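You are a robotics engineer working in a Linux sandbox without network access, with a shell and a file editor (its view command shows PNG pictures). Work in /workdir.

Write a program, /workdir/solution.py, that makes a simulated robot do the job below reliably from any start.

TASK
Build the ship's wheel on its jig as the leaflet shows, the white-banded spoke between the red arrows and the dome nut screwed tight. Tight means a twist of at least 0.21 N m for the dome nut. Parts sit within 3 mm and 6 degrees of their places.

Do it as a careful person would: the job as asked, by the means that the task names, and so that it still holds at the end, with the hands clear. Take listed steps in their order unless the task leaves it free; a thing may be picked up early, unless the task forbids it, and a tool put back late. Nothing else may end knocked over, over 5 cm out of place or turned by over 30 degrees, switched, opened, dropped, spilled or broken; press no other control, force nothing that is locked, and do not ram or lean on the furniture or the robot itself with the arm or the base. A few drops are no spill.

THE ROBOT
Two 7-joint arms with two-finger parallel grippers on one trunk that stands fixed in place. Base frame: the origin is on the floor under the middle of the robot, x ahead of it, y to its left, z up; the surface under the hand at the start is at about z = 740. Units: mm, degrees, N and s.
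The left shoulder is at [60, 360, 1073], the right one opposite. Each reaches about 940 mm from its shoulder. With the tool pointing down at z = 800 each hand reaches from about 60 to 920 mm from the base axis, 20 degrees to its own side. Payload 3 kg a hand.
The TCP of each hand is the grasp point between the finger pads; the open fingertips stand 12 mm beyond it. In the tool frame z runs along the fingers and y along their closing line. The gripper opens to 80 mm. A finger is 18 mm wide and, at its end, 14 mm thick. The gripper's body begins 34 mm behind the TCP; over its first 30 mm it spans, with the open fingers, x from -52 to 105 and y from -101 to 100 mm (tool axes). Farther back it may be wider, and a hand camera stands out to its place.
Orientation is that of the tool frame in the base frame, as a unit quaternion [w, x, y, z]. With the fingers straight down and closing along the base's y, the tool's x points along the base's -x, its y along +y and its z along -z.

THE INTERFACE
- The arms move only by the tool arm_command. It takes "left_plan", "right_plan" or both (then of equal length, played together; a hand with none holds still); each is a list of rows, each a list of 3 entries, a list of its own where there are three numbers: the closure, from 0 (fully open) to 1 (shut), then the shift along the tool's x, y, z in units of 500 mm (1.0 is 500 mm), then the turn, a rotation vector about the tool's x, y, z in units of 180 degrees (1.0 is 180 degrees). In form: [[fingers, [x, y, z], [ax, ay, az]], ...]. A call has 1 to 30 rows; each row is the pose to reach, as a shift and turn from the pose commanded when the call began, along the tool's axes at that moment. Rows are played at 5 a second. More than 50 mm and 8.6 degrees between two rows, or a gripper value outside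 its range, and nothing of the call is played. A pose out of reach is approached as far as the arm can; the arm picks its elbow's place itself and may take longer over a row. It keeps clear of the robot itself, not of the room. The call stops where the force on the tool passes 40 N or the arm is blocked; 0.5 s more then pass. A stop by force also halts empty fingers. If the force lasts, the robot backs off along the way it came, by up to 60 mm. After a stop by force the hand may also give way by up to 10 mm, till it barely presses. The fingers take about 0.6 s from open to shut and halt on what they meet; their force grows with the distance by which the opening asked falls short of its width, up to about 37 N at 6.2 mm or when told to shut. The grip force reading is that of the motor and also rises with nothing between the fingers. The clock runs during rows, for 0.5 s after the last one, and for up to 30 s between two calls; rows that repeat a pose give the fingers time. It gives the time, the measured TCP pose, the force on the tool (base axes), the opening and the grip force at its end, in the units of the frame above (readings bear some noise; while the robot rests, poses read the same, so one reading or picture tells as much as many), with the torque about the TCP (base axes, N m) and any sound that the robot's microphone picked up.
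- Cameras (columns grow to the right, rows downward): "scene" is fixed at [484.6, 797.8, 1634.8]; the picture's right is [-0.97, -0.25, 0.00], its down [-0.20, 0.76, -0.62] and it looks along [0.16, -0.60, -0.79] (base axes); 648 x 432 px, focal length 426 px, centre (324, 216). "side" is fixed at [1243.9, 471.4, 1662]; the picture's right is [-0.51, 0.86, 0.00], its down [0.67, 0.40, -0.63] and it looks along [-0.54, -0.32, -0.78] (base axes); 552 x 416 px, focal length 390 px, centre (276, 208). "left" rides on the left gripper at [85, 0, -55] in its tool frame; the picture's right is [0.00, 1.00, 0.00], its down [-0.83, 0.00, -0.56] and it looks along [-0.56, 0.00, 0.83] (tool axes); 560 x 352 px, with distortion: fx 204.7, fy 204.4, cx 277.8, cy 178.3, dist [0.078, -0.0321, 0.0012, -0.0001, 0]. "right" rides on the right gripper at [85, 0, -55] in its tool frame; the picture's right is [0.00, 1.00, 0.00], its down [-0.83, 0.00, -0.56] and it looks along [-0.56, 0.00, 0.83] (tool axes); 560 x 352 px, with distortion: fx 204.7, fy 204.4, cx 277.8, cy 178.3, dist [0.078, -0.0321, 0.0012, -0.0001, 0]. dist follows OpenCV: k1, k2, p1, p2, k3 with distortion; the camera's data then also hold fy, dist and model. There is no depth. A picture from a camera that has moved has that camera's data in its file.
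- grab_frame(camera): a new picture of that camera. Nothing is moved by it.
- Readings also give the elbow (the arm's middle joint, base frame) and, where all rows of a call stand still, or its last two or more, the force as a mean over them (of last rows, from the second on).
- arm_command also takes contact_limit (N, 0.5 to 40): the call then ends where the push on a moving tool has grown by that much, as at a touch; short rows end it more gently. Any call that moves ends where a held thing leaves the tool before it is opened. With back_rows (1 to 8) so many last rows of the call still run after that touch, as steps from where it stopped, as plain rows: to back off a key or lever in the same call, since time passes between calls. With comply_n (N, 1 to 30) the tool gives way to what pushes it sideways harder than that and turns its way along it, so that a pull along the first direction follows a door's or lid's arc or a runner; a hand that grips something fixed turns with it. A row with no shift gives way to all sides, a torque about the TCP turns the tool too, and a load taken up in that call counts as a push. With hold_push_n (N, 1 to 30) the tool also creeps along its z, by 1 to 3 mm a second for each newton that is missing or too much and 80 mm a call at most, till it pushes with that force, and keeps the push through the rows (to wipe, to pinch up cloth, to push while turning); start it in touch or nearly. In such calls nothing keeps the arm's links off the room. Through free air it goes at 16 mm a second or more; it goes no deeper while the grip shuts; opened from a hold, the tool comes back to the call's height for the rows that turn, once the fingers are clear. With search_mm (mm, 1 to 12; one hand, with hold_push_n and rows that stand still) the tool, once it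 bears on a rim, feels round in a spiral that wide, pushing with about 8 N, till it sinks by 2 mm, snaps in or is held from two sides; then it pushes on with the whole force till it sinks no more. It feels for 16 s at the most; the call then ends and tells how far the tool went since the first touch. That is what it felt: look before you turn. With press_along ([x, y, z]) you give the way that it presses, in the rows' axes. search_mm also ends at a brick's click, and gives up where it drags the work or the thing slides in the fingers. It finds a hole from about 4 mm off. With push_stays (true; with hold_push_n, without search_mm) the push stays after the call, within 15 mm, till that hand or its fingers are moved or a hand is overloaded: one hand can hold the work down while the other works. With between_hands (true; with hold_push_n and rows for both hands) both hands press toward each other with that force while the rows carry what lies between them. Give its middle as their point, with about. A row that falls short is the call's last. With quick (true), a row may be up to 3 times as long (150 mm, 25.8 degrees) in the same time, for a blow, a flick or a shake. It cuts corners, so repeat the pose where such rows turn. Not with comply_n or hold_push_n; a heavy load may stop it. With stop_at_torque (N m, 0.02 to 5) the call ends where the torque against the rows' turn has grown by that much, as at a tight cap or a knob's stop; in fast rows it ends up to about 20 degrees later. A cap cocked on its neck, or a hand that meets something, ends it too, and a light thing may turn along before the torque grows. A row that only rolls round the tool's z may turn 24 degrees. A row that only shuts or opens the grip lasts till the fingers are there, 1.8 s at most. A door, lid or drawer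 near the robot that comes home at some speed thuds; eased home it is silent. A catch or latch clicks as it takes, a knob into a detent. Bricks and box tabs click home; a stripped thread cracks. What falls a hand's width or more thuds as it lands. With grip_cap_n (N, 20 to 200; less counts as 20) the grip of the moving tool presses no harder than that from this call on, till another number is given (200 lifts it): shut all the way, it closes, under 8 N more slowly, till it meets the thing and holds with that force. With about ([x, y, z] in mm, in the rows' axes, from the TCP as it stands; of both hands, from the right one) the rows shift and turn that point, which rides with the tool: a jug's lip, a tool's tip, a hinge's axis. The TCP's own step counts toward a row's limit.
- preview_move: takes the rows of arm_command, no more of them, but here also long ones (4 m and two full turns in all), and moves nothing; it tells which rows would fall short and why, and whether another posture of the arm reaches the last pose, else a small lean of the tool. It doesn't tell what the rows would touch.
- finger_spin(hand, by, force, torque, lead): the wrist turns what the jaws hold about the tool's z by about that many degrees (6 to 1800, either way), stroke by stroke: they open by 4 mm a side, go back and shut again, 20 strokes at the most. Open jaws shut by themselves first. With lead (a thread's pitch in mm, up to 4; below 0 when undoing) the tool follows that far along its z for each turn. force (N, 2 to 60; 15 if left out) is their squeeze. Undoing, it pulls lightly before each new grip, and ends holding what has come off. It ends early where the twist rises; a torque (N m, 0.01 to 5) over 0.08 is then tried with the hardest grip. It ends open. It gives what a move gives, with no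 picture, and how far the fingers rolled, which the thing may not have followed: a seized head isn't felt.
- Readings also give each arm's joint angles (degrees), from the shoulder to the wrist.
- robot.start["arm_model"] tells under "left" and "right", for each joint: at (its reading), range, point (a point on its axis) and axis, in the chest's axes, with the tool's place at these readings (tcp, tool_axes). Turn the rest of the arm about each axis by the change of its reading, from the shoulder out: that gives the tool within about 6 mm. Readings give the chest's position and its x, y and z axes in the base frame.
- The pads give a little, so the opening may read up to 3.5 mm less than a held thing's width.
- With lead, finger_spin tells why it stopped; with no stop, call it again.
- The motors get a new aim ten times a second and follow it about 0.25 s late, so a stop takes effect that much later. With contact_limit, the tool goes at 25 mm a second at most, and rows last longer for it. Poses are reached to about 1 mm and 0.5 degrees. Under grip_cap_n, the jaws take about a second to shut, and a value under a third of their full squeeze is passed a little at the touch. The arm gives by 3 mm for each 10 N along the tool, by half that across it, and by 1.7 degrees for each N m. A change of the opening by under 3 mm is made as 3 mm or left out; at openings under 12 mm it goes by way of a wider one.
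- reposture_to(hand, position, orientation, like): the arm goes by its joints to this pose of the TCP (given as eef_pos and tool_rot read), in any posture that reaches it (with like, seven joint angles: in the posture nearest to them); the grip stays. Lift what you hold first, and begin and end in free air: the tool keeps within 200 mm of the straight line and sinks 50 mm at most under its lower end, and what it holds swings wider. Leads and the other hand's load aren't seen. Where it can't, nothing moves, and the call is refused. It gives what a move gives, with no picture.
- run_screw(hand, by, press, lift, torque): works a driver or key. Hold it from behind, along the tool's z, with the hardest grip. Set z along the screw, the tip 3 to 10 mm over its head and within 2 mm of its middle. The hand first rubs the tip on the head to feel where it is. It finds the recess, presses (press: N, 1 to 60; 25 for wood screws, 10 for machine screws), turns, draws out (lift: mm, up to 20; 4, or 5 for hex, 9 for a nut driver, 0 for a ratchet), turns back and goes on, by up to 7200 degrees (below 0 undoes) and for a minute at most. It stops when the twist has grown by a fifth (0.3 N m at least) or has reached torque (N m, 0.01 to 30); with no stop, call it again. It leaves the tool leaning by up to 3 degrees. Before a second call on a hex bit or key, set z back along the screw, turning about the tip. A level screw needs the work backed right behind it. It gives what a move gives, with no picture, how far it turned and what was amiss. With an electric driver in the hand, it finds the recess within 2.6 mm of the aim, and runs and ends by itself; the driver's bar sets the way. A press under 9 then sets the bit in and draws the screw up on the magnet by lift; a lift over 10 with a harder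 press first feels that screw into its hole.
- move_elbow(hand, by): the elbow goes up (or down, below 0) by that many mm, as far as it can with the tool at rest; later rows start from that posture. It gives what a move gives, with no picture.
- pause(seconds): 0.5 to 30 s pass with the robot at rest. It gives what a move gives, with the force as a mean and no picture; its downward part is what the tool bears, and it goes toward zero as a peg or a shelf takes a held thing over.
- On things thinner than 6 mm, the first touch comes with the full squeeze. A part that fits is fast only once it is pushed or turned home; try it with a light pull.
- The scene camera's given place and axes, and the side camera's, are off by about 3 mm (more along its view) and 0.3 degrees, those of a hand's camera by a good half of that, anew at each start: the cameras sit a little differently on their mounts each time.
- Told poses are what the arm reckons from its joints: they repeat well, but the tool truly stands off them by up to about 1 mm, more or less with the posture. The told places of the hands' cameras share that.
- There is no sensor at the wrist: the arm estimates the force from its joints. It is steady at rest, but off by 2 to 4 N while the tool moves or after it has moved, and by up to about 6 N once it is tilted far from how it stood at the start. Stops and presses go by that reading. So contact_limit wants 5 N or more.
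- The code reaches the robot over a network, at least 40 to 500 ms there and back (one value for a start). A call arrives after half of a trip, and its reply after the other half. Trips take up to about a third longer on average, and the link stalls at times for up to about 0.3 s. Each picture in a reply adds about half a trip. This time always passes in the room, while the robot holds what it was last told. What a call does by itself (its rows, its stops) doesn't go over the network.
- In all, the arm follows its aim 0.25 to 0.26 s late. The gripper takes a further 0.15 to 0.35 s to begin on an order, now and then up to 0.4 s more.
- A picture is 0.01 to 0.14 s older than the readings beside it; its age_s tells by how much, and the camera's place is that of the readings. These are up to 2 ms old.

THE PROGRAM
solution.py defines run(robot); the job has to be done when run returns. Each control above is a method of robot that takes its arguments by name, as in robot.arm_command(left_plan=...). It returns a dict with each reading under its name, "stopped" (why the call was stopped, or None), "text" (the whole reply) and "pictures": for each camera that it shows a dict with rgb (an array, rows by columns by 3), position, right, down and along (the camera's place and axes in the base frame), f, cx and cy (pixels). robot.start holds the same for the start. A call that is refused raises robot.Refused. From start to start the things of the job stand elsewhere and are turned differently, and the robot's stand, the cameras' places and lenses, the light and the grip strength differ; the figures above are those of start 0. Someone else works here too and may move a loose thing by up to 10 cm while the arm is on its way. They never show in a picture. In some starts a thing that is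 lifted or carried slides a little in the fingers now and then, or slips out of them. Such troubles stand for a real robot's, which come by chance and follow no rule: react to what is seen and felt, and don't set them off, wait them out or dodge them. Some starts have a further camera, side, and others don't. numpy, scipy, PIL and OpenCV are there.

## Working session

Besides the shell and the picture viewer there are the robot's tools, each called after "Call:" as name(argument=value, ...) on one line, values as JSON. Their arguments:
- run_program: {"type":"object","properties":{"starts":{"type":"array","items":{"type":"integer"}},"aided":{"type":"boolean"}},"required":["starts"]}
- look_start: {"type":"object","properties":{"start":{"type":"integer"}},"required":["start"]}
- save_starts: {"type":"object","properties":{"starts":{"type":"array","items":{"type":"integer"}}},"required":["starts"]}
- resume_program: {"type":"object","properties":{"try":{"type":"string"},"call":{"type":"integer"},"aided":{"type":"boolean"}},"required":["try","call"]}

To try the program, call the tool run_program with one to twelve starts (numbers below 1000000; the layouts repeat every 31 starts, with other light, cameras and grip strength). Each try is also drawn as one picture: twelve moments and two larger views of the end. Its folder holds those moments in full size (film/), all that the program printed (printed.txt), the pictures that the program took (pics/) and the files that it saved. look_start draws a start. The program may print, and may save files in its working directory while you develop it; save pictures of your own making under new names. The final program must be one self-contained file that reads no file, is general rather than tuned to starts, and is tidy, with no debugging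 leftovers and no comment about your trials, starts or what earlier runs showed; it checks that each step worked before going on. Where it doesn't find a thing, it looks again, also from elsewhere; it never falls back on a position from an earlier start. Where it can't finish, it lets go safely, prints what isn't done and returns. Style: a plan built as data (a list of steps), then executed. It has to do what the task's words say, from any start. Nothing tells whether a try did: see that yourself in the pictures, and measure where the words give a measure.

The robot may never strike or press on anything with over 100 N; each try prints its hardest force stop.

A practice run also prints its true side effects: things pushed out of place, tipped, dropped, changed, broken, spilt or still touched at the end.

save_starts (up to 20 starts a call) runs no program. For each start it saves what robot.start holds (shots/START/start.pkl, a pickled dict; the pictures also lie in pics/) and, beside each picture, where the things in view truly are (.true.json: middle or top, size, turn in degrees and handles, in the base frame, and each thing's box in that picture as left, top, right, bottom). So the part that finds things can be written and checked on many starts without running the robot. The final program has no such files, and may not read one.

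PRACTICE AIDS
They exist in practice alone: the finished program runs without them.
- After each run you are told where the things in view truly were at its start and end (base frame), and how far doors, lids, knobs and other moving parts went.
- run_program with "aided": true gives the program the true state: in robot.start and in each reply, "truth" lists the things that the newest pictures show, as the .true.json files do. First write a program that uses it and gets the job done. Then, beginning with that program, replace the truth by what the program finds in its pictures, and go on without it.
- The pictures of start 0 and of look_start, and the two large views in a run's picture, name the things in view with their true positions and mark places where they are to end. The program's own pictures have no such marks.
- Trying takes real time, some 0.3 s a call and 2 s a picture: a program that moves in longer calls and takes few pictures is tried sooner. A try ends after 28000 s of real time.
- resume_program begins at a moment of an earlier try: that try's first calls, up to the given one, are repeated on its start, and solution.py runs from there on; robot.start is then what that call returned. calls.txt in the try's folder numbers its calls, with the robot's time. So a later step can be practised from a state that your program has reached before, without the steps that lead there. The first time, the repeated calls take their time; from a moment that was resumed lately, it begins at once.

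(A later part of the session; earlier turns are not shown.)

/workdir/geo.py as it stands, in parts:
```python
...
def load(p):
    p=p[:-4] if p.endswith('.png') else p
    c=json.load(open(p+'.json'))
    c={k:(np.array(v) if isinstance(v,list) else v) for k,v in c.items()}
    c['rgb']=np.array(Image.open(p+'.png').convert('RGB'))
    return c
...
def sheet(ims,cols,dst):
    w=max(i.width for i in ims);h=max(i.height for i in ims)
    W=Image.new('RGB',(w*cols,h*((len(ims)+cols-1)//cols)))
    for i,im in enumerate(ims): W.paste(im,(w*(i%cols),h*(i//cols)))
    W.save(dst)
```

View /workdir/v/a.png

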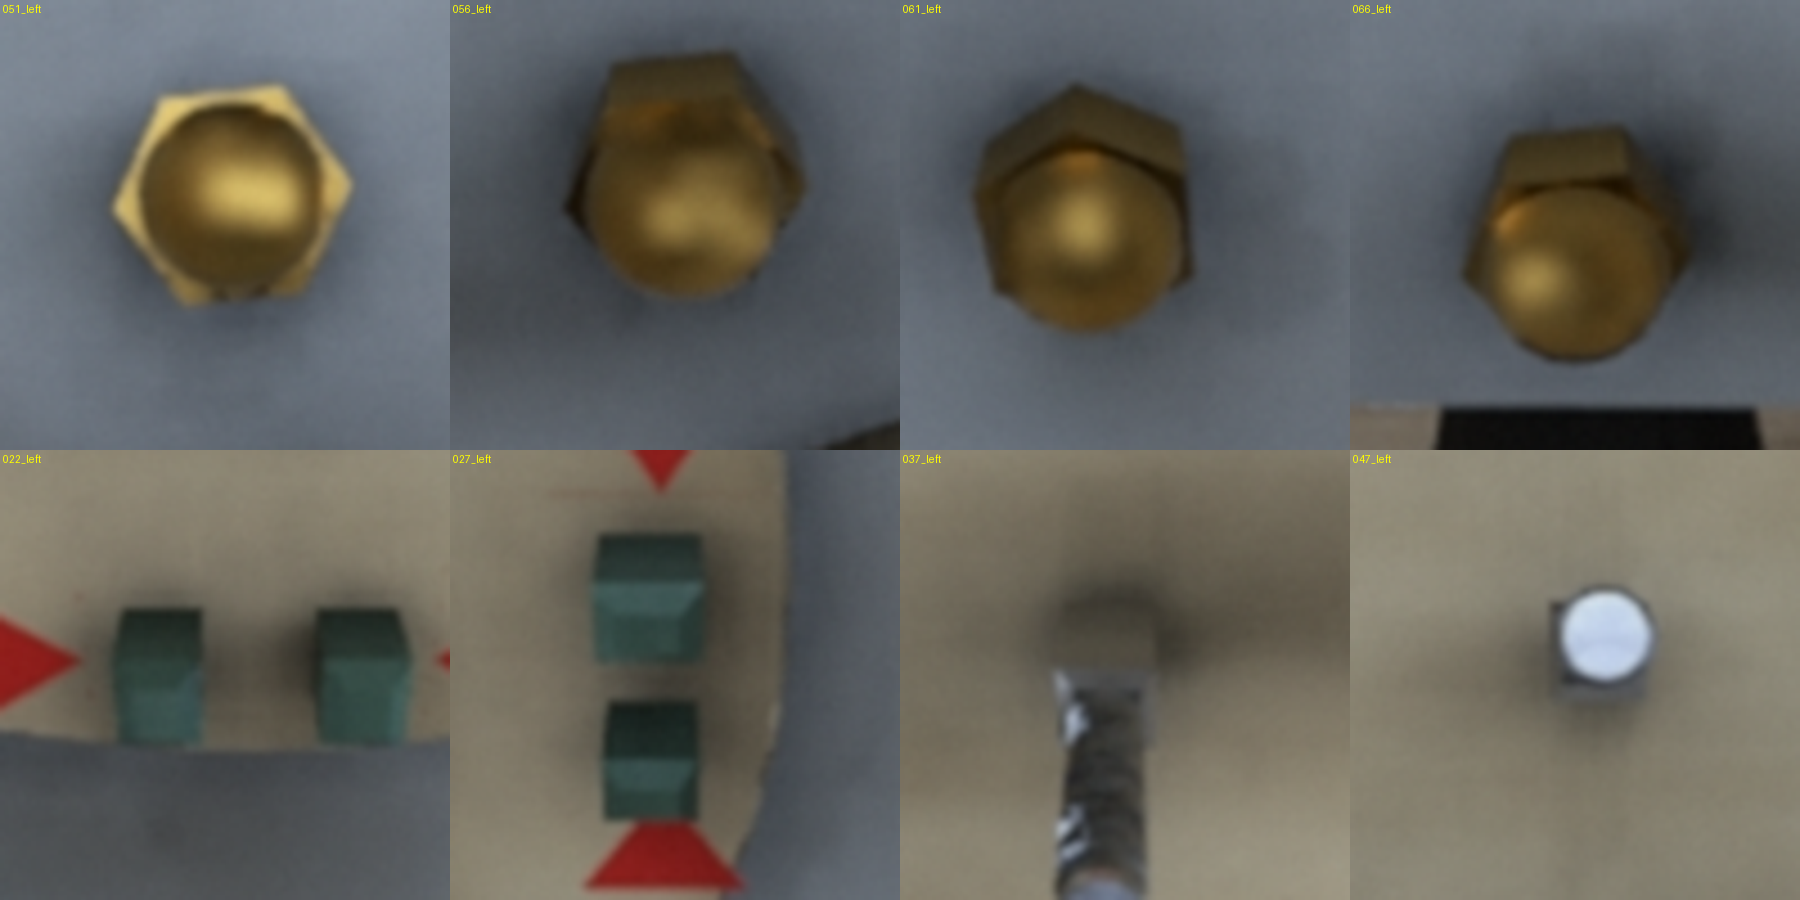

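View /workdir/v/b.png

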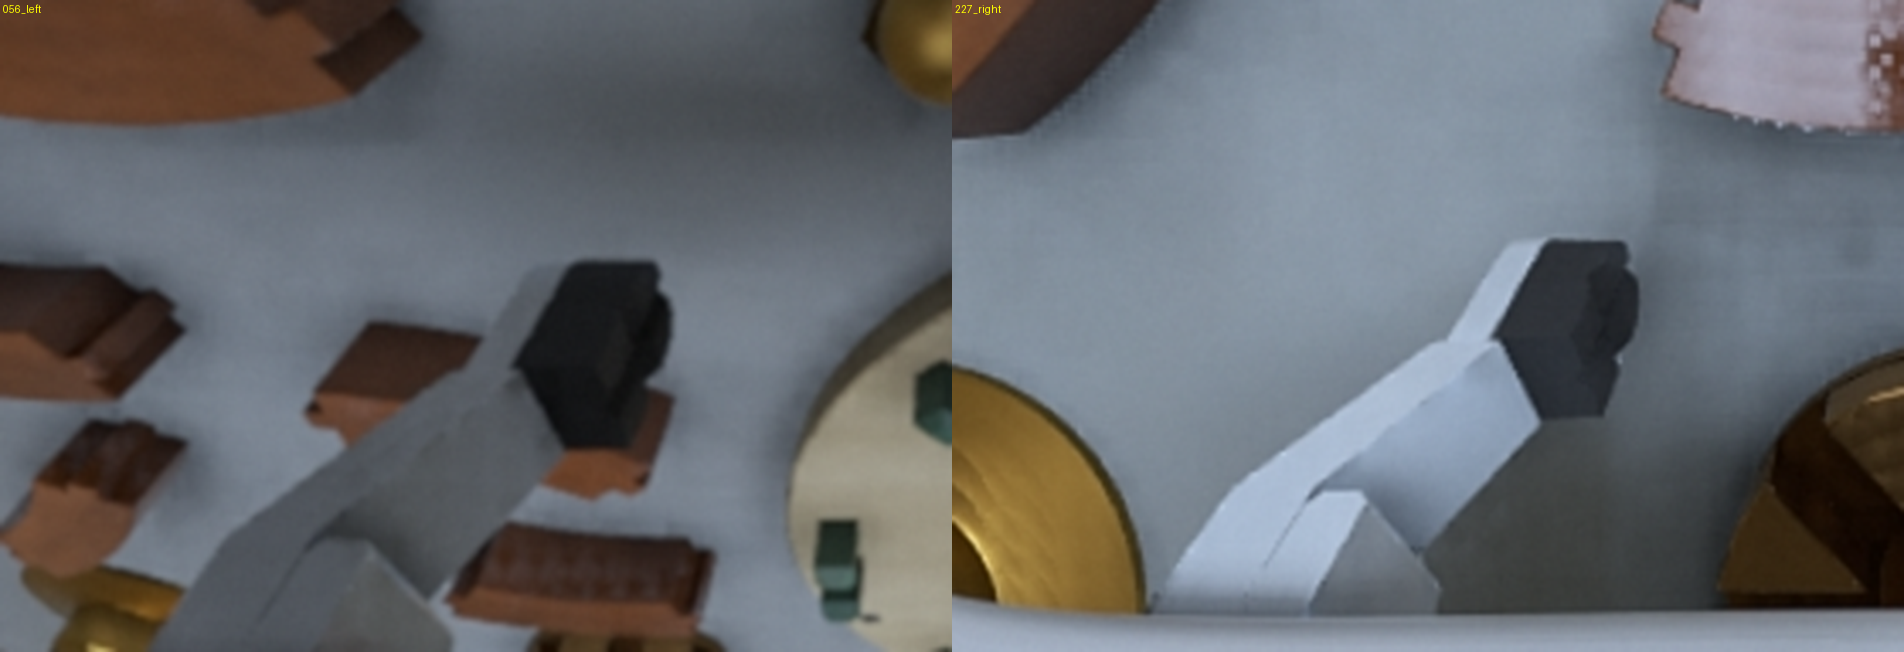

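```bash
mkdir -p /workdir/src; cd /workdir; cat > src/a_head.py <<'E'
"""Build the ship's wheel on its jig in the order of the leaflet.

Every part is found and measured with the hand cameras by fitting a model of its edges to the
pictures. It is measured again in the fingers, lowered into its seat under a force limit, and
checked in a new picture before the next step begins.
"""
import math
from dataclasses import dataclass, field

import cv2
import numpy as np
from scipy.spatial.transform import Rotation


# ---------------------------------------------------------------------------------------------
# Poses (4 x 4 matrices; mm and degrees)

def frame(place=(0, 0, 0), yaw=0.0, pitch=0.0, roll=0.0):
    pose = np.eye(4)
    pose[:3, :3] = Rotation.from_euler("ZYX", [yaw, pitch, roll], degrees=True).as_matrix()
    pose[:3, 3] = place
    return pose


def inverse(pose):
    back = np.eye(4)
    back[:3, :3] = pose[:3, :3].T
    back[:3, 3] = -pose[:3, :3].T @ pose[:3, 3]
    return back


def carry(pose, points):
    return np.asarray(points, float) @ pose[:3, :3].T + pose[:3, 3]


def from_twist(twist):
    """A pose from three shifts and a rotation vector."""
    pose = np.eye(4)
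    pose[:3, :3] = cv2.Rodrigues(np.radians(np.asarray(twist[3:], float)))[0]
    pose[:3, 3] = twist[:3]
    return pose


def to_twist(pose):
    return np.r_[pose[:3, 3], Rotation.from_matrix(pose[:3, :3]).as_rotvec(degrees=True)]


def shifted(pose, by):
    """The pose, shifted along the base's axes."""
    return frame(by) @ pose


def yaw_of(pose):
    return math.degrees(math.atan2(pose[1, 0], pose[0, 0]))


def tilt_of(pose):
    return math.degrees(math.acos(np.clip(pose[2, 2], -1, 1)))


def wrap(angle, period=360.0):
    return (angle + period / 2) % period - period / 2


def unit(vectors):
    vectors = np.asarray(vectors, float)
    return vectors / np.maximum(np.linalg.norm(vectors, axis=-1, keepdims=True), 1e-9)


def apart(a, b):
    """The level distance between two poses."""
    return float(np.linalg.norm(a[:2, 3] - b[:2, 3]))


E
cat > src/b_shape.py <<'E'
# ---------------------------------------------------------------------------------------------
# Shapes: each body is a loft, an array (ring, corner, xyz) of anticlockwise rings

def prism(outline, low, high):
    return np.array([[(x, y, z) for x, y in outline] for z in (low, high)], float)


def rectangle(x0, x1, y0, y1):
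    return [(x0, y0), (x1, y0), (x1, y1), (x0, y1)]


def lathe(profile, sides):
    """A turned body about z from (height, radius) pairs."""
    a = np.arange(sides) * 2 * np.pi / sides
    return np.array([np.c_[r * np.cos(a), r * np.sin(a), np.full(sides, h)] for h, r in profile])


def along_x(loft):
    return loft[..., [2, 0, 1]]


def ring_of(loft, count, first=0.0):
    return [carry(frame(yaw=first + 360 * k / count), loft) for k in range(count)]


def sections(loft):
    return [loft[k:k + 2] for k in range(len(loft) - 1)]


def face_normals(loft):
    after = np.roll(loft, -1, axis=1)
    side = unit(np.cross(after[1:] - loft[:-1], loft[1:] - after[:-1]))
    return side, unit(np.cross(loft[-1], after[-1]).sum(0))


def loft_edges(loft):
    """Rows of start, end and the normals of the two faces that meet there."""
    side, cap = face_normals(loft)
    caps = np.broadcast_to(cap, (1,) + loft.shape[1:])
    rings = np.stack([loft, np.roll(loft, -1, axis=1), np.r_[-caps, side], np.r_[side, caps]], 2)
    ribs = np.stack([loft[:-1], loft[1:], np.roll(side, 1, axis=1), side], 2)
    return np.r_[rings.reshape(-1, 4, 3), ribs.reshape(-1, 4, 3)]


class Shape:
    """Points along the edges of a thing, and convex solids that tell what it hides."""

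    def __init__(self, lofts, solids, spacing=1.5, counts=None):
        edges = np.concatenate([loft_edges(loft) for loft in lofts])
        length = np.linalg.norm(edges[:, 1] - edges[:, 0], axis=1)
        self.counts = np.maximum(np.round(length / spacing), 1).astype(int) if counts is None else counts
        index = np.repeat(np.arange(len(edges)), self.counts)
        share = np.concatenate([(np.arange(n) + 0.5) / n for n in self.counts])
        start, end, self.normal_a, self.normal_b = edges[index].transpose(1, 0, 2)
        self.points = start + (end - start) * share[:, None]
        self.tangents = unit(end - start)
        self.lengths = (length / self.counts)[index]
        self.creased = (self.normal_a * self.normal_b).sum(1) < math.cos(math.radians(50))
        self.solids = solids
        planes = []
        for solid in solids:
            side, cap = face_normals(solid)
            normals = np.r_[side.reshape(-1, 3), [cap, -cap]]
            through = np.r_[solid[:-1].reshape(-1, 3), solid[[-1, 0], 0]]
            planes.append(np.c_[normals, (normals * through).sum(1)])
        self.first_plane = np.cumsum([0] + [len(p) for p in planes[:-1]])
        self.planes = np.concatenate(planes)
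        corners = np.concatenate([solid.reshape(-1, 3) for solid in solids])
        self.middle = (corners.min(0) + corners.max(0)) / 2
        self.radius = np.linalg.norm(corners - self.middle, axis=1).max()

    def hides(self, eye, points, margin=-0.25):
        """Which of the points (own axes) lie behind or in the solids, grown by the margin."""
        rays = points - eye
        nearest = np.clip(rays @ (self.middle - eye) / (rays * rays).sum(1), 0, 1)
        hidden = np.linalg.norm(eye + rays * nearest[:, None] - self.middle, axis=1) < self.radius + 3
        if hidden.any():
            slope = rays[hidden] @ self.planes[:, :3].T
            slope[np.abs(slope) < 1e-9] = 1e-9
            cut = (self.planes[:, 3] + margin - self.planes[:, :3] @ eye) / slope
            enter = np.maximum.reduceat(np.where(slope < 0, cut, 0.0), self.first_plane, axis=1)
            leave = np.minimum.reduceat(np.where(slope > 0, cut, 1.0), self.first_plane, axis=1)
            hidden[hidden] = (np.maximum(enter, 0) < np.minimum(leave, 1)).any(1)
        return hidden


E
cat > cal_models.py <<'E'
exec(open('src/a_head.py').read());exec(open('src/b_shape.py').read())
def jig(d,counts=None):
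    pegs=[]
    for s in (1,-1):
        y=s*d['py'];c=d['pc']
        o=rectangle(d['p0'],d['p1'],y-d['pw'],y+d['pw']);t=rectangle(d['p0']+c,d['p1']-c,y-d['pw']+c,y+d['pw']-c)
        pegs+=ring_of(np.r_[prism(o,0,d['ph']),prism(t,0,d['pt'])[1:]],8)
    disc=lathe([(-d['th'],d['R']),(0,d['R'])],96)
    marks=[prism(rectangle(d['l0'],d['l1'],-d['lw'],d['lw']),0,.05),
      prism([(d['ax'],d['a0']),(d['ax']+d['aw'],d['a1']),(d['ax']-d['aw'],d['a1'])],0,.05),
      prism([(d['ax'],-d['a0']),(d['ax']-d['aw'],-d['a1']),(d['ax']+d['aw'],-d['a1'])],0,.05)]
    w=d['sw']
    post=[prism(rectangle(-w,w,-w,w),0,d['sh']),lathe([(d['sh'],d['sr']),(d['st'],d['sr'])],16)]
    return Shape(pegs+marks+post+[disc],pegs+post+[disc[:,::4]],counts=counts)
JIG=dict(py=12.3,pc=2,p0=134,p1=146,pw=5,ph=13,pt=17,th=8,R=156,l0=50,l1=100,lw=5.5,ax=140,a0=23,a1=42.5,aw=13,sw=6,sh=16,sr=4,st=48)
def spoke(d,counts=None):
    b,n,w,k=d['bl'],d['nl'],d['bw'],d['web']
    half=[(-b,-w),(-n,-w),(-n,-k),(n,-k),(n,-w),(b,-w)]
    block=prism(half+[(-x,-y) for x,y in half],-d['bh'],d['bh'])
    t=d['tw']
    ten=prism([(d['t0'],-d['tt']),(d['tc'],-t),(d['t1'],-t),(d['t1'],t),(d['tc'],t),(d['t0'],d['tt'])],-d['tlo'],d['thi'])
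    inner=[(d['t1'],d['r0'])]+[(d['x%d'%i],d['r%d'%i]) for i in range(1,9)]+[(-b,d['r9'])]
    outer=[(b,d['q0']),(d['y1'],d['q0'])]+[(d['y%d'%i],d['q%d'%i]) for i in range(2,8)]+[(d['y8'],.8)]
    boxes=[prism(rectangle(*r),-d['bh'],d['bh']) for r in((-b,-n,-w,w),(-n,n,-k,k),(n,b,-w,w))]
    return Shape([block,ten,along_x(lathe(inner,24)),along_x(lathe(outer,24))],boxes+[ten]+sections(along_x(lathe(inner,8)))+sections(along_x(lathe(outer,8))),counts=counts)
SPOKE=dict(bl=14.6,nl=4.7,bw=11,web=5.3,bh=11,tw=5.6,t0=-102,tt=3.8,tc=-98,t1=-72,tlo=6,thi=6,r0=5.5,x1=-69.5,r1=7,x2=-66,r2=5.3,x3=-60,r3=5.4,x4=-48,r4=7,x5=-39,r5=7.9,x6=-24,r6=5.8,x7=-21,r7=7.6,x8=-18,r8=6,r9=6,
  q0=6,y1=29,y2=32.5,q2=8.3,y3=36,q3=6.2,y4=49,q4=8.2,y5=59,q5=9.4,y6=69,q6=7.5,y7=73.5,q7=4,y8=75)
def seg(d,counts=None):
    Rm=d['Rm'];a=math.radians(22.5)
    u=np.array([math.cos(a),math.sin(a)]);v=np.array([math.sin(a),-math.cos(a)])
    P=lambda r,off:u*r+v*off-[Rm,0]
    ro,ri=Rm+d['w'],Rm-d['w'];g=d['g']
    def arc(r):
        e=a-math.asin(g/r);return [(r*math.cos(t)-Rm,r*math.sin(t)) for t in np.linspace(-e,e,9)]
    ten=[P(d['tr']+d['tw'],g),P(d['tr']+d['tw'],d['te']),P(d['tr']-d['tw'],d['te']),P(d['tr']-d['tw'],g)]
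    low=[(x,-y) for x,y in ten[::-1]]
    O,I=arc(ro),arc(ri)
    out=O+ten+I[::-1]+low
    h=d['h']
    sol=[prism([I[k],O[k],O[k+2],I[k+2]],-h,h) for k in range(0,8,2)]+[prism(ten,-h,h),prism(low,-h,h)]
    return Shape([prism(out,-h,h)],sol,counts=counts)
SEG=dict(Rm=117,w=12.5,g=11.5,tr=117,tw=4,te=6,h=10)
def hub(d,counts=None):
    s=d['slot'];a=math.radians(22.5);R=d['Rw'];e=a-math.asin(s/R)
    wedge=prism([(s/math.sin(a),0)]+[(R*math.cos(t),R*math.sin(t)) for t in np.linspace(-e,e,4)],d['base'],d['wh'])
    W=ring_of(wedge,8,22.5)
    disc=lathe([(0,d['R']),(d['base'],d['R'])],48);boss=lathe([(d['base'],d['br']),(d['H'],d['br'])],24)
    q=d['q']
    return Shape(W+[disc,boss,prism(rectangle(-q,q,-q,q),d['H'],d['H']+.05)],W+[disc[:,::2],boss],counts=counts)
HUB=dict(slot=6.6,Rw=41,R=42,base=4.5,wh=17,br=13.3,H=36,q=6.7)
def cap(d,counts=None):
    disc=lathe([(0,d['R']),(d['t'],d['R'])],48);boss=lathe([(d['t'],d['br']),(d['H'],d['br'])],32)
    return Shape([disc,boss,lathe([(d['H'],d['q']),(d['H']+.05,d['q'])],16)],[disc[:,::2],boss],counts=counts)
CAP=dict(R=42,t=3,br=17.5,H=24,q=4.8)
def nut(d,counts=None):
    hexa=lathe([(0,d['R']),(d['h'],d['R'])],6)
    dome=lathe([(d['h'],d['r'])]+[(d['c']+d['e']*math.sin(t),d['r']*math.cos(t)) for t in np.radians([0,17,34,51,68,85])],24)
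    return Shape([hexa,dome],[hexa,dome[:,::2]],counts=counts)
NUT=dict(R=15,h=15,r=11.5,c=17,e=11.5)
E
cat > src/d_view.py <<'E'
# ---------------------------------------------------------------------------------------------
# Pictures and the fitting of shapes to them

class Body:
    """A pose to be measured. `sigma` tells how well it is known beforehand, along and about its
    own axes; zero keeps that part of it fixed."""

    def __init__(self, pose, sigma=(0,) * 6, shape=None):
        self.prior = np.array(pose, float)
        self.sigma = np.array(sigma, float)
        self.twist = np.zeros(6)
        self.shape = shape

    @property
    def pose(self):
        return self.prior @ from_twist(self.twist)


class View:
    """A picture. The camera stands at the told pose, then the arm's error, then its mount's."""

    def __init__(self, picture, mount=None):
        self.rgb = picture["rgb"].astype(np.float32)
        self.size = np.array(self.rgb.shape[1::-1])
        self.smooth = cv2.GaussianBlur(self.rgb, (0, 0), 0.6)
        self.focal = np.array([picture["f"], picture.get("fy", picture["f"])])
        self.centre = np.array([picture["cx"], picture["cy"]]) - PIXEL_MIDDLE
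        self.dist = np.array(picture.get("dist", np.zeros(5)), float)
        told = frame(picture["position"])
        axes = np.array([picture["right"], picture["down"], picture["along"]], float).T
        told[:3, :3] = Rotation.from_matrix(axes).as_matrix()
        self.told = Body(told)
        self.mount = mount or Body(np.eye(4))
        self.blockers = []

    @property
    def pose(self):
        return self.told.pose @ self.mount.pose

    def lens(self, points):
        """Pixels of points in the camera's axes; those behind it or far aside land outside."""
        depth = np.maximum(points[..., 2], 1e-3)
        x, y = points[..., 0] / depth, points[..., 1] / depth
        k1, k2, p1, p2, k3 = self.dist
        r = np.minimum(x * x + y * y, 2.9)
        gain = 1 + r * (k1 + r * (k2 + r * k3))
        bent = np.stack([x * gain + 2 * p1 * x * y + p2 * (r + 2 * x * x),
                         y * gain + p1 * (r + 2 * y * y) + 2 * p2 * x * y], -1)
        return np.where((x * x + y * y < 9)[..., None], bent * self.focal + self.centre, -1e3)

    def pixels(self, points):
        return self.lens(carry(inverse(self.pose), points))

    def inside(self, pixels, margin=2):
        return ((pixels > margin) & (pixels < self.size - 1 - margin)).all(-1)


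def sample(image, pixels):
    """Bilinear values of an image at an array (rows, columns, 2) of pixels."""
    pixels = pixels.astype(np.float32)
    return cv2.remap(image, pixels[..., 0], pixels[..., 1], cv2.INTER_LINEAR, borderMode=cv2.BORDER_REPLICATE)


def visible_edges(view, body, others):
    """Indices of the body's edge points that the view shows."""
    shape, pose = body.shape, body.pose
    eye = view.pose[:3, 3]
    own_eye = carry(inverse(pose), eye)
    sight = unit(own_eye - shape.points)
    a, b = (shape.normal_a * sight).sum(1), (shape.normal_b * sight).sum(1)
    index = np.flatnonzero((a * b < 0) | (shape.creased & (a > 0) & (b > 0)))
    index = index[view.inside(view.pixels(carry(pose, shape.points[index])), 4)]
    index = index[~shape.hides(own_eye, shape.points[index])]
    for other in list(others) + view.blockers:
        if other is not body and len(index):
            to_other = inverse(other.pose)
            margin = 1.5 if other in view.blockers else -0.25
            points = carry(to_other @ pose, shape.points[index])
            index = index[~other.shape.hides(carry(to_other, eye), points, margin)]
    return index


class Trace:
    """The edges that a picture shows across the visible edge points of a body."""

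    STEP = 0.5

    def __init__(self, view, body, others, reach):
        self.view, self.body = view, body
        self.index = visible_edges(view, body, others)
        shape = body.shape
        self.points = shape.points[self.index]
        self.origin = self.project()
        ahead = view.pixels(carry(body.pose, self.points + 0.1 * shape.tangents[self.index])) - self.origin
        self.normals = unit(ahead)[:, ::-1] * (1, -1)
        self.weights = np.minimum(10 * np.linalg.norm(ahead, axis=1) * shape.lengths[self.index], 3.0) / 3
        self.places = self.strengths = np.zeros((len(self.index), 1))
        if not len(self.index):
            return
        offsets = np.arange(-reach - 1, reach + 1.01, self.STEP)
        across = self.origin[:, None] + self.normals[:, None] * offsets[:, None]
        along = unit(ahead)[:, None]
        colours = sum(sample(view.smooth, across + along * k) for k in (-0.8, 0, 0.8)) / 3
        change = (colours[:, 2:] - colours[:, :-2]) / (2 * self.STEP)
        grey = change.mean(2, keepdims=True)
        slope = np.linalg.norm(grey + 2.5 * (change - grey), axis=2)
        before, here, after = slope[:, :-2], slope[:, 1:-1], slope[:, 2:]
        bend = np.minimum(before - 2 * here + after, -1e-6)
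        self.places = offsets[2:-2] + self.STEP * np.clip((before - after) / (2 * bend), -0.5, 0.5)
        contrast = here / (colours[:, 2:-2].mean(2) + 25)
        self.strengths = ((here > before) & (here >= after)) * np.clip((contrast - 0.03) / 0.12, 0, 1)

    def project(self):
        return self.view.pixels(carry(self.body.pose, self.points))

    def offsets(self):
        return ((self.project() - self.origin) * self.normals).sum(1)

    def match(self, width):
        """For each point, the way to the edge that it most likely belongs to, and its belief."""
        ways = self.places - self.offsets()[:, None]
        belief = self.strengths * np.exp(-0.5 * (ways / width) ** 2)
        total = belief.sum(1)
        return (belief * ways).sum(1) / (total + 1e-9), total / (total + 0.25)


def fit(views, bodies, others=(), widths=(3, 2, 1.3, 0.9, 0.7)):
    """Move the free poses until the bodies' edges lie on the pictures' edges.
    Returns the share of each body's visible edges that is confirmed."""
    everything = list(bodies) + list(others)
    unknown = list(dict.fromkeys(list(bodies) + [b for v in views for b in (v.told, v.mount)]))
    slots = [(body, k) for body in unknown for k in np.flatnonzero(body.sigma)]
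    stiffness = np.array([body.sigma[k] ** -2 for body, k in slots])
    for width in widths:
        traces = [Trace(v, b, everything, math.ceil(2.5 * width + 1)) for v in views for b in bodies]
        traces = [t for t in traces if len(t.index)]
        slopes = [sensitivity(trace, slots) for trace in traces]
        for _ in range(4 if slots else 0):
            normal = np.diag(stiffness)
            pull = -stiffness * np.array([body.twist[k] for body, k in slots])
            for trace, slope in zip(traces, slopes):
                way, belief = trace.match(width)
                weighted = slope.T * (belief * trace.weights / width ** 2)
                normal, pull = normal + weighted @ slope, pull + weighted @ way
            for (body, k), step in zip(slots, np.linalg.solve(normal, pull)):
                body.twist[k] += step
    shares = []
    for body in bodies:
        own = [t for t in traces if t.body is body]
        seen = sum(t.weights.sum() for t in own)
        shares.append(sum(t.match(0.7)[1] @ t.weights for t in own) / (0.8 * seen + 3))
    return shares


def sensitivity(trace, slots):
    """How far each point of a trace moves across its edge for a unit of each unknown."""
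    base = trace.offsets()
    slope = np.zeros((len(base), len(slots)))
    for column, (body, k) in enumerate(slots):
        if body in (trace.body, trace.view.told, trace.view.mount):
            body.twist[k] += 0.01
            slope[:, column] = (trace.offsets() - base) / 0.01
            body.twist[k] -= 0.01
    return slope


E
cat > cal.py <<'E'
exec(open('cal_models.py').read())
PIXEL_MIDDLE=0.5
exec(open('src/d_view.py').read())
import geo
from PIL import Image, ImageDraw
np.set_printoptions(precision=2,suppress=True,linewidth=200)
FING=Shape(*[[np.array([[(x,s*y,z) for x,y in (rectangle(-w,w,a,b)[::s])] for z,w,a,b in rows]) for s in(1,-1) for rows in ([(-12,9,39,54),(12,9,39,54)],[(-45,11,48,68),(-10,9,44,56)])]]*2)
NOM=frame([85,0,-54.6]);NOM[:3,:3]=np.array([[0,1,0],[-.8273,0,-.5618],[-.5618,0,.8273]]).T
def mk(p,mount):
    v=View(geo.load(p),mount);v.name=p[-12:]
    v.blockers=[Body(v.told.pose@inverse(NOM),shape=FING)]
    return v
def draw(v,bodies,s=4,others=(),pad=12,maxw=620):
    P=[];G=[]
    for b in bodies:
        t=Trace(v,b,list(bodies)+list(others),3)
        if len(t.index): P.append(t.origin);G.append(t.match(.7)[1])
    if not P: return Image.fromarray(v.rgb.astype(np.uint8))
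    P=np.concatenate(P);G=np.concatenate(G)
    lo=np.maximum(P.min(0)-pad,0).astype(int);hi=np.minimum(P.max(0)+pad,v.size).astype(int)
    s=min(s,maxw/(hi-lo).max())
    im=Image.fromarray(np.clip(v.rgb*1.3,0,255).astype(np.uint8)).crop((*lo,*hi));im=im.resize((int(im.width*s),int(im.height*s)),Image.BICUBIC)
    d=ImageDraw.Draw(im)
    for p,g in zip((P-lo+.5)*s,G): d.rectangle([p[0]-.7,p[1]-.7,p[0]+.3,p[1]+.3],fill=(0,255,0) if g>.4 else (255,0,255))
    d.text((2,2),getattr(v,'name',''),fill=(255,255,0))
    return im
def fit_dims(groups,widths,free_extra=(),sig=2.):
    """groups: list of (builder,dims,fixed,[(body,views)])"""
    unknown=list(dict.fromkeys([b for g in groups for b,vs in g[3]]+[x for g in groups for b,vs in g[3] for v in vs for x in (v.told,v.mount)]))
    slots=[(b,k) for b in unknown for k in np.flatnonzero(b.sigma)]
    keys=[(gi,k) for gi,g in enumerate(groups) for k in g[1] if k not in g[2]]
    d0=[dict(g[1]) for g in groups]
    stiff=np.r_[[b.sigma[k]**-2 for b,k in slots],[sig**-2]*len(keys)]
    for w in widths:
        N=np.diag(stiff);r=-stiff*np.r_[[b.twist[k] for b,k in slots],[groups[gi][1][k]-d0[gi][k] for gi,k in keys]]
        ss=nn=0
        for gi,(f,d,fx,obs) in enumerate(groups):
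            sh=f(d);alt={k:f({**d,k:d[k]+.01},sh.counts).points for g,k in keys if g==gi}
            for b,vs in obs:
                b.shape=sh
                for v in vs:
                    t=Trace(v,b,[],math.ceil(2.5*w+1))
                    if not len(t.index): continue
                    J=np.c_[sensitivity(t,slots),np.zeros((len(t.index),len(keys)))]
                    for c,(g,k) in enumerate(keys):
                        if g==gi: J[:,len(slots)+c]=((v.pixels(carry(b.pose,alt[k][t.index]))-t.origin)*t.normals).sum(1)/.01
                    way,bel=t.match(w);W=bel*t.weights/w**2
                    N+=(J.T*W)@J;r+=(J.T*W)@way;ss+=W@way**2;nn+=W.sum()
        x=np.linalg.solve(N,r)
        for (b,k),s in zip(slots,x): b.twist[k]+=s
        for (gi,k),s in zip(keys,x[len(slots):]): groups[gi][1][k]+=s
    for f,d,fx,obs in groups:
        for b,vs in obs: b.shape=f(d)
        print(f.__name__,{k:round(float(v),2) for k,v in d.items()})
    print('rms',math.sqrt(ss/nn))
E
cat > c1.py <<'E'
exec(open('cal.py').read())
mL=Body(np.eye(4),[3,3,4,.3,.3,.3]);mR=Body(np.eye(4),[3,3,4,.3,.3,.3])
P='runs/006_start5/pics/%03d_'
VL=[mk(P%i+'left',mL) for i in (2,5,7,10,14,17,22,27,32,37,42,47)]
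VR=[mk(P%i+'right',mR) for i in (131,133,135,138)]
J=Body(frame([484,120,748],-0.5),[10,10,3,0,0,5],jig(JIG))
print(fit(VL[:5]+VR,[J],widths=(6,5,4,3,3,2,2,1.3)),J.twist,mL.twist,mR.twist)
for v in VL+VR: v.told.sigma[:]=[.5,.5,.5,.05,.05,.05]
fit_dims([(jig,JIG,(),[(J,VL+VR)])],[3]*3+[2]*4+[1.3]*4+[.9]*4+[.7]*4)
print(to_twist(J.pose),mL.twist,mR.twist)
for v in VL+VR: print(v.name,v.told.pose[:3,:3]@v.told.twist[:3],v.told.twist[3:])
geo.sheet([draw(v,[J],maxw=900) for v in (VL[1],VL[6],VL[10],VR[1])],2,'v/a.png')
E
time python3 c1.py
```

```text
[np.float64(0.6809643065568565)] [0.7  0.1  2.68 0.   0.   0.63] [-0.64  0.39  5.53  0.17 -0.01 -0.32] [-1.43  2.   -0.71 -0.14  0.22 -0.18]
jig {'py': 12.02, 'pc': 2.26, 'p0': 135.09, 'p1': 146.82, 'pw': 5.01, 'ph': 12.25, 'pt': 15.11, 'th': 2.9, 'R': 157.49, 'l0': 50.34, 'l1': 100.06, 'lw': 5.8, 'ax': 142.42, 'a0': 22.56, 'a1': 42.03, 'aw': 12.79, 'sw': 6.64, 'sh': 17.59, 'sr': 4.48, 'st': 52.29}
rms 0.36102797950335574
[485.31 120.19 751.05   0.     0.    -0.03] [-0.83  0.06  3.41  0.   -0.   -0.18] [-0.9   1.76 -2.65 -0.26  0.07 -0.05]
ics/002_left [-0.91 -0.58  0.28] [-0.05 -0.01 -0.11]
ics/005_left [-0.63  0.37  0.22] [-0.07 -0.02  0.07]
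ics/007_left [-0.56  0.04 -0.04] [-0.    0.02  0.09]
ics/010_left [-0.37 -0.43  0.01] [ 0.02 -0.06  0.01]
ics/014_left [ 0.05  0.16 -0.22] [-0.04  0.04 -0.06]
ics/017_left [ 0.29  0.17 -0.17] [ 0.04 -0.02 -0.01]
ics/022_left [-0.05  0.25  0.27] [ 0.02 -0.01  0.01]
ics/027_left [-0.52  0.07 -0.43] [-0.04  0.01 -0.  ]
ics/032_left [-0.55 -0.41 -0.32] [ 0.05 -0.02 -0.03]
ics/037_left [-0.92 -0.11 -0.09] [ 0.1  -0.03 -0.02]
ics/042_left [-0.95  0.3   0.22] [-0.    0.09  0.02]
ics/047_left [-0.2   0.17  0.1 ] [-0.04  0.02  0.02]
cs/131_right [1.55 0.11 0.32] [-0.03  0.1   0.17]
cs/133_right [1.29 0.02 0.03] [-0.14 -0.02  0.01]
cs/135_right [ 1.37 -0.05 -0.23] [ 0.02 -0.1  -0.13]
cs/138_right [ 1.11 -0.08 -0.05] [ 0.14  0.02 -0.05]
real	0m9.978s
user	0m17.604s
sys	0m0.605s
```

View /workdir/v/a.png

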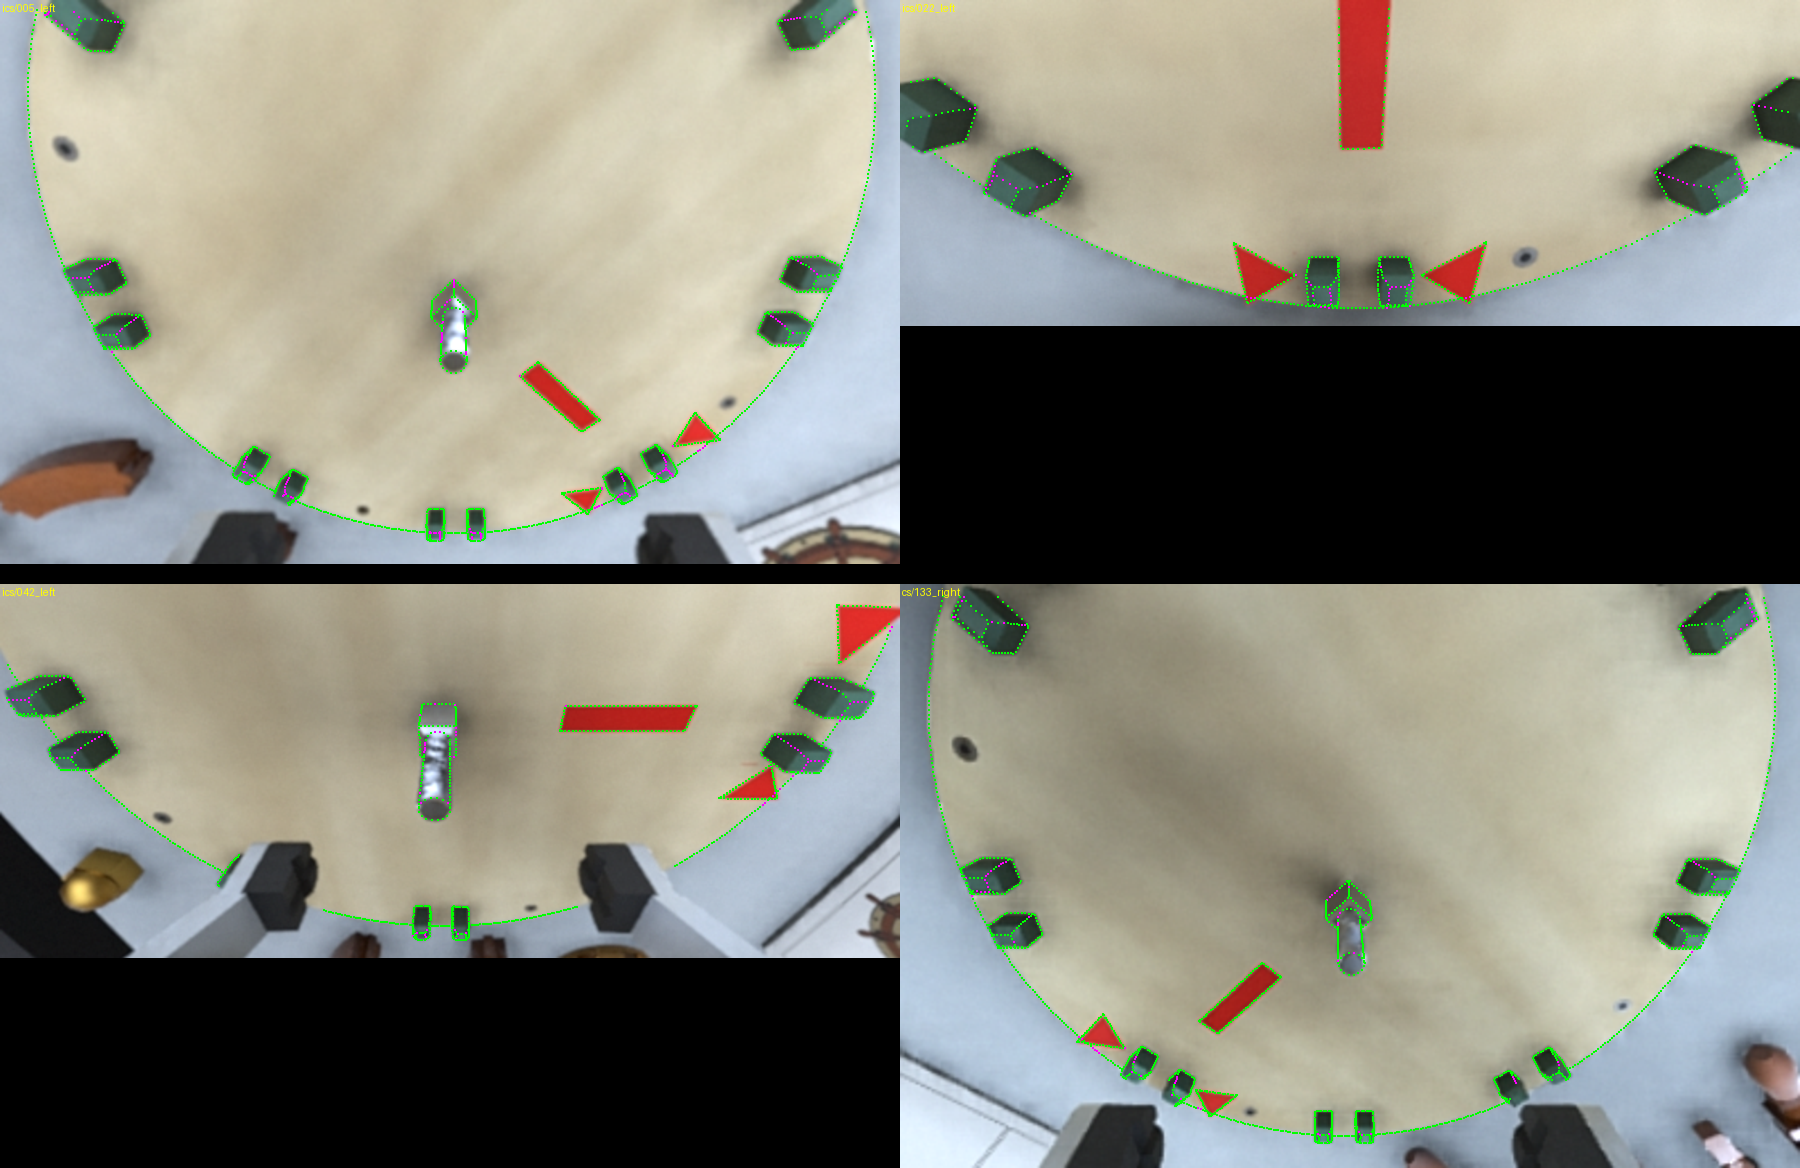

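```bash
cd /workdir; cat > c2.py <<'E'
exec(open('cal.py').read())
import pickle
JIG.update({'py': 12.02, 'pc': 2.26, 'p0': 135.09, 'p1': 146.82, 'pw': 5.01, 'ph': 12.25, 'pt': 15.11, 'th': 11, 'R': 157.49, 'l0': 50.34, 'l1': 100.06, 'lw': 5.8, 'ax': 142.42, 'a0': 22.56, 'a1': 42.03, 'aw': 12.79, 'sw': 6.64, 'sh': 17.59, 'sr': 4.48, 'st': 52.29})
mL=Body(np.eye(4),[3,3,4,.3,.3,.3]);mR=Body(np.eye(4),[3,3,4,.3,.3,.3])
mL.twist[:]=[-.83,.06,3.41,0,0,-.18];mR.twist[:]=[-.9,1.76,-2.65,-.26,.07,-.05]
P='runs/006_start5/pics/%03d_';Q='runs/005_start5/pics/%03d_'
L=lambda *a:[mk(P%i+'left',mL) for i in a]
L5=lambda *a:[mk(Q%i+'left',mL) for i in a]
R=lambda *a:[mk(Q%i+'right',mR) for i in a]
VL=L(2,5,7,10,14,17,22,27,32,37,42,47)+L5(33,38,43)
VR=[mk(P%i+'right',mR) for i in (131,133,135,138)]
J=Body(frame([485.3,120.2,751]),[10,10,3,0,0,5],jig(JIG))
S=[3,3,1,0,0,3]
sp=Body(frame([615,501+16,751],90),[3,5,1,1,1,3],spoke(SPOKE));vs=L(71,76,81,86,90,95,100)
sg=Body(frame([514-2,-110,750],-13),S,seg(SEG));vg=R(223,227,231,236,240,245,250)
hb=Body(frame([613,-122,740],30),S,hub(HUB));vh=R(166,171,175,180,184,190)
cp=Body(frame([570,-312,740],0),[6,6,1,0,0,0],cap(CAP));vc=R(200,205,209,214,218)
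nt=Body(frame([292,14,740],35),[6,6,1,0,0,20],nut(NUT));vn=L(51,56,61,66)+L5(101)
mL.sigma[:]=0;mR.sigma[:]=0
for b,v in((sp,vs),(sg,vg),(hb,vh),(cp,vc),(nt,vn)):
    print(fit(v,[b],widths=(8,6,5,4,3,3,2,2,1.3)),to_twist(b.pose))
mL.sigma[:]=mR.sigma[:]=[3,3,4,.3,.3,.3]
for v in VL+VR+vs+vg+vh+vc+vn: v.told.sigma[:]=[.5,.5,.5,.05,.05,.05]
G=[(jig,JIG,(),[(J,VL+VR)]),(spoke,SPOKE,(),[(sp,vs)]),(seg,SEG,(),[(sg,vg)]),(hub,HUB,(),[(hb,vh)]),(cap,CAP,(),[(cp,vc)]),(nut,NUT,(),[(nt,vn)])]
fit_dims(G,[3]*3+[2]*5+[1.3]*5+[.9]*5+[.7]*5)
for b in (J,sp,sg,hb,cp,nt): print(to_twist(b.pose))
print(mL.twist,mR.twist)
pickle.dump([g[1] for g in G],open('dims.pkl','wb'))
geo.sheet([draw(v,[b],s=5,maxw=470) for b,v in [(hb,vh[1]),(hb,vh[3]),(cp,vc[0]),(cp,vc[3]),(nt,vn[1]),(nt,vn[4]),(sg,vg[0]),(sg,vg[5])]],4,'v/a.png')
geo.sheet([draw(v,[sp],s=5,maxw=1500) for v in (vs[0],vs[3],vs[4])],1,'v/b.png')
E
time python3 c2.py
```

```text
[np.float64(0.7537659153674542)] [615.94 516.67 750.35  -0.18  -0.27  90.12]
[np.float64(0.7780354807573857)] [ 514.54 -109.61  749.01    0.      0.    -13.06]
[np.float64(0.8009250085426385)] [ 611.62 -121.43  738.87    0.      0.     30.13]
[np.float64(0.5970391108752114)] [ 569.75 -310.46  739.04    0.      0.      0.  ]
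[np.float64(0.4579609140426526)] [290.8   13.   738.11   0.     0.    36.08]
jig {'py': 12.01, 'pc': 2.29, 'p0': 134.97, 'p1': 146.7, 'pw': 5.0, 'ph': 12.22, 'pt': 15.03, 'th': 14.2, 'R': 157.32, 'l0': 50.33, 'l1': 99.98, 'lw': 5.78, 'ax': 142.3, 'a0': 22.51, 'a1': 41.98, 'aw': 12.76, 'sw': 6.63, 'sh': 17.74, 'sr': 4.65, 'st': 52.11}
spoke {'bl': 14.92, 'nl': 4.73, 'bw': 10.73, 'web': 5.19, 'bh': 10.45, 'tw': 5.84, 't0': -103.94, 'tt': 4.05, 'tc': -99.92, 't1': -73.58, 'tlo': 6.02, 'thi': 4.95, 'r0': 5.84, 'x1': -70.27, 'r1': 6.97, 'x2': -67.07, 'r2': 5.41, 'x3': -60.77, 'r3': 5.45, 'x4': -46.66, 'r4': 7.54, 'x5': -38.58, 'r5': 7.98, 'x6': -24.66, 'r6': 5.83, 'x7': -21.02, 'r7': 8.24, 'x8': -18.08, 'r8': 5.9, 'r9': 7.68, 'q0': 6.0, 'y1': 30.14, 'y2': 33.11, 'q2': 8.48, 'y3': 35.6, 'q3': 6.42, 'y4': 49.3, 'q4': 8.42, 'y5': 59.93, 'q5': 9.8, 'y6': 69.0, 'q6': 8.26, 'y7': 73.19, 'q7': 4.63, 'y8': 75.0}
seg {'Rm': 119.54, 'w': 12.85, 'g': 11.74, 'tr': 119.51, 'tw': 3.71, 'te': 6.62, 'h': 9.57}
hub {'slot': 6.84, 'Rw': 41.82, 'R': 42.24, 'base': 3.86, 'wh': 15.6, 'br': 13.65, 'H': 35.04, 'q': 6.86}
cap {'R': 43.3, 't': 0.04, 'br': 18.23, 'H': 20.81, 'q': 5.42}
nut {'R': 16.03, 'h': 13.64, 'r': 12.48, 'c': 14.5, 'e': 12.15}
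rms 0.3693007548823705
[485.52 120.16 751.76   0.     0.     0.01]
[616.15 516.72 750.97  -0.17   0.13  90.11]
[ 514.65 -109.69  749.7     0.      0.    -13.14]
[ 611.99 -121.38  740.23    0.      0.     30.16]
[ 570.95 -310.28  741.17    0.      0.      0.  ]
[291.07  12.84 740.05   0.     0.    36.28]
[-0.81  0.38  2.87 -0.01  0.01 -0.22] [-0.99  2.03 -2.98 -0.3   0.1  -0.08]
real	0m28.874s
user	0m49.271s
sys	0m0.527s
```

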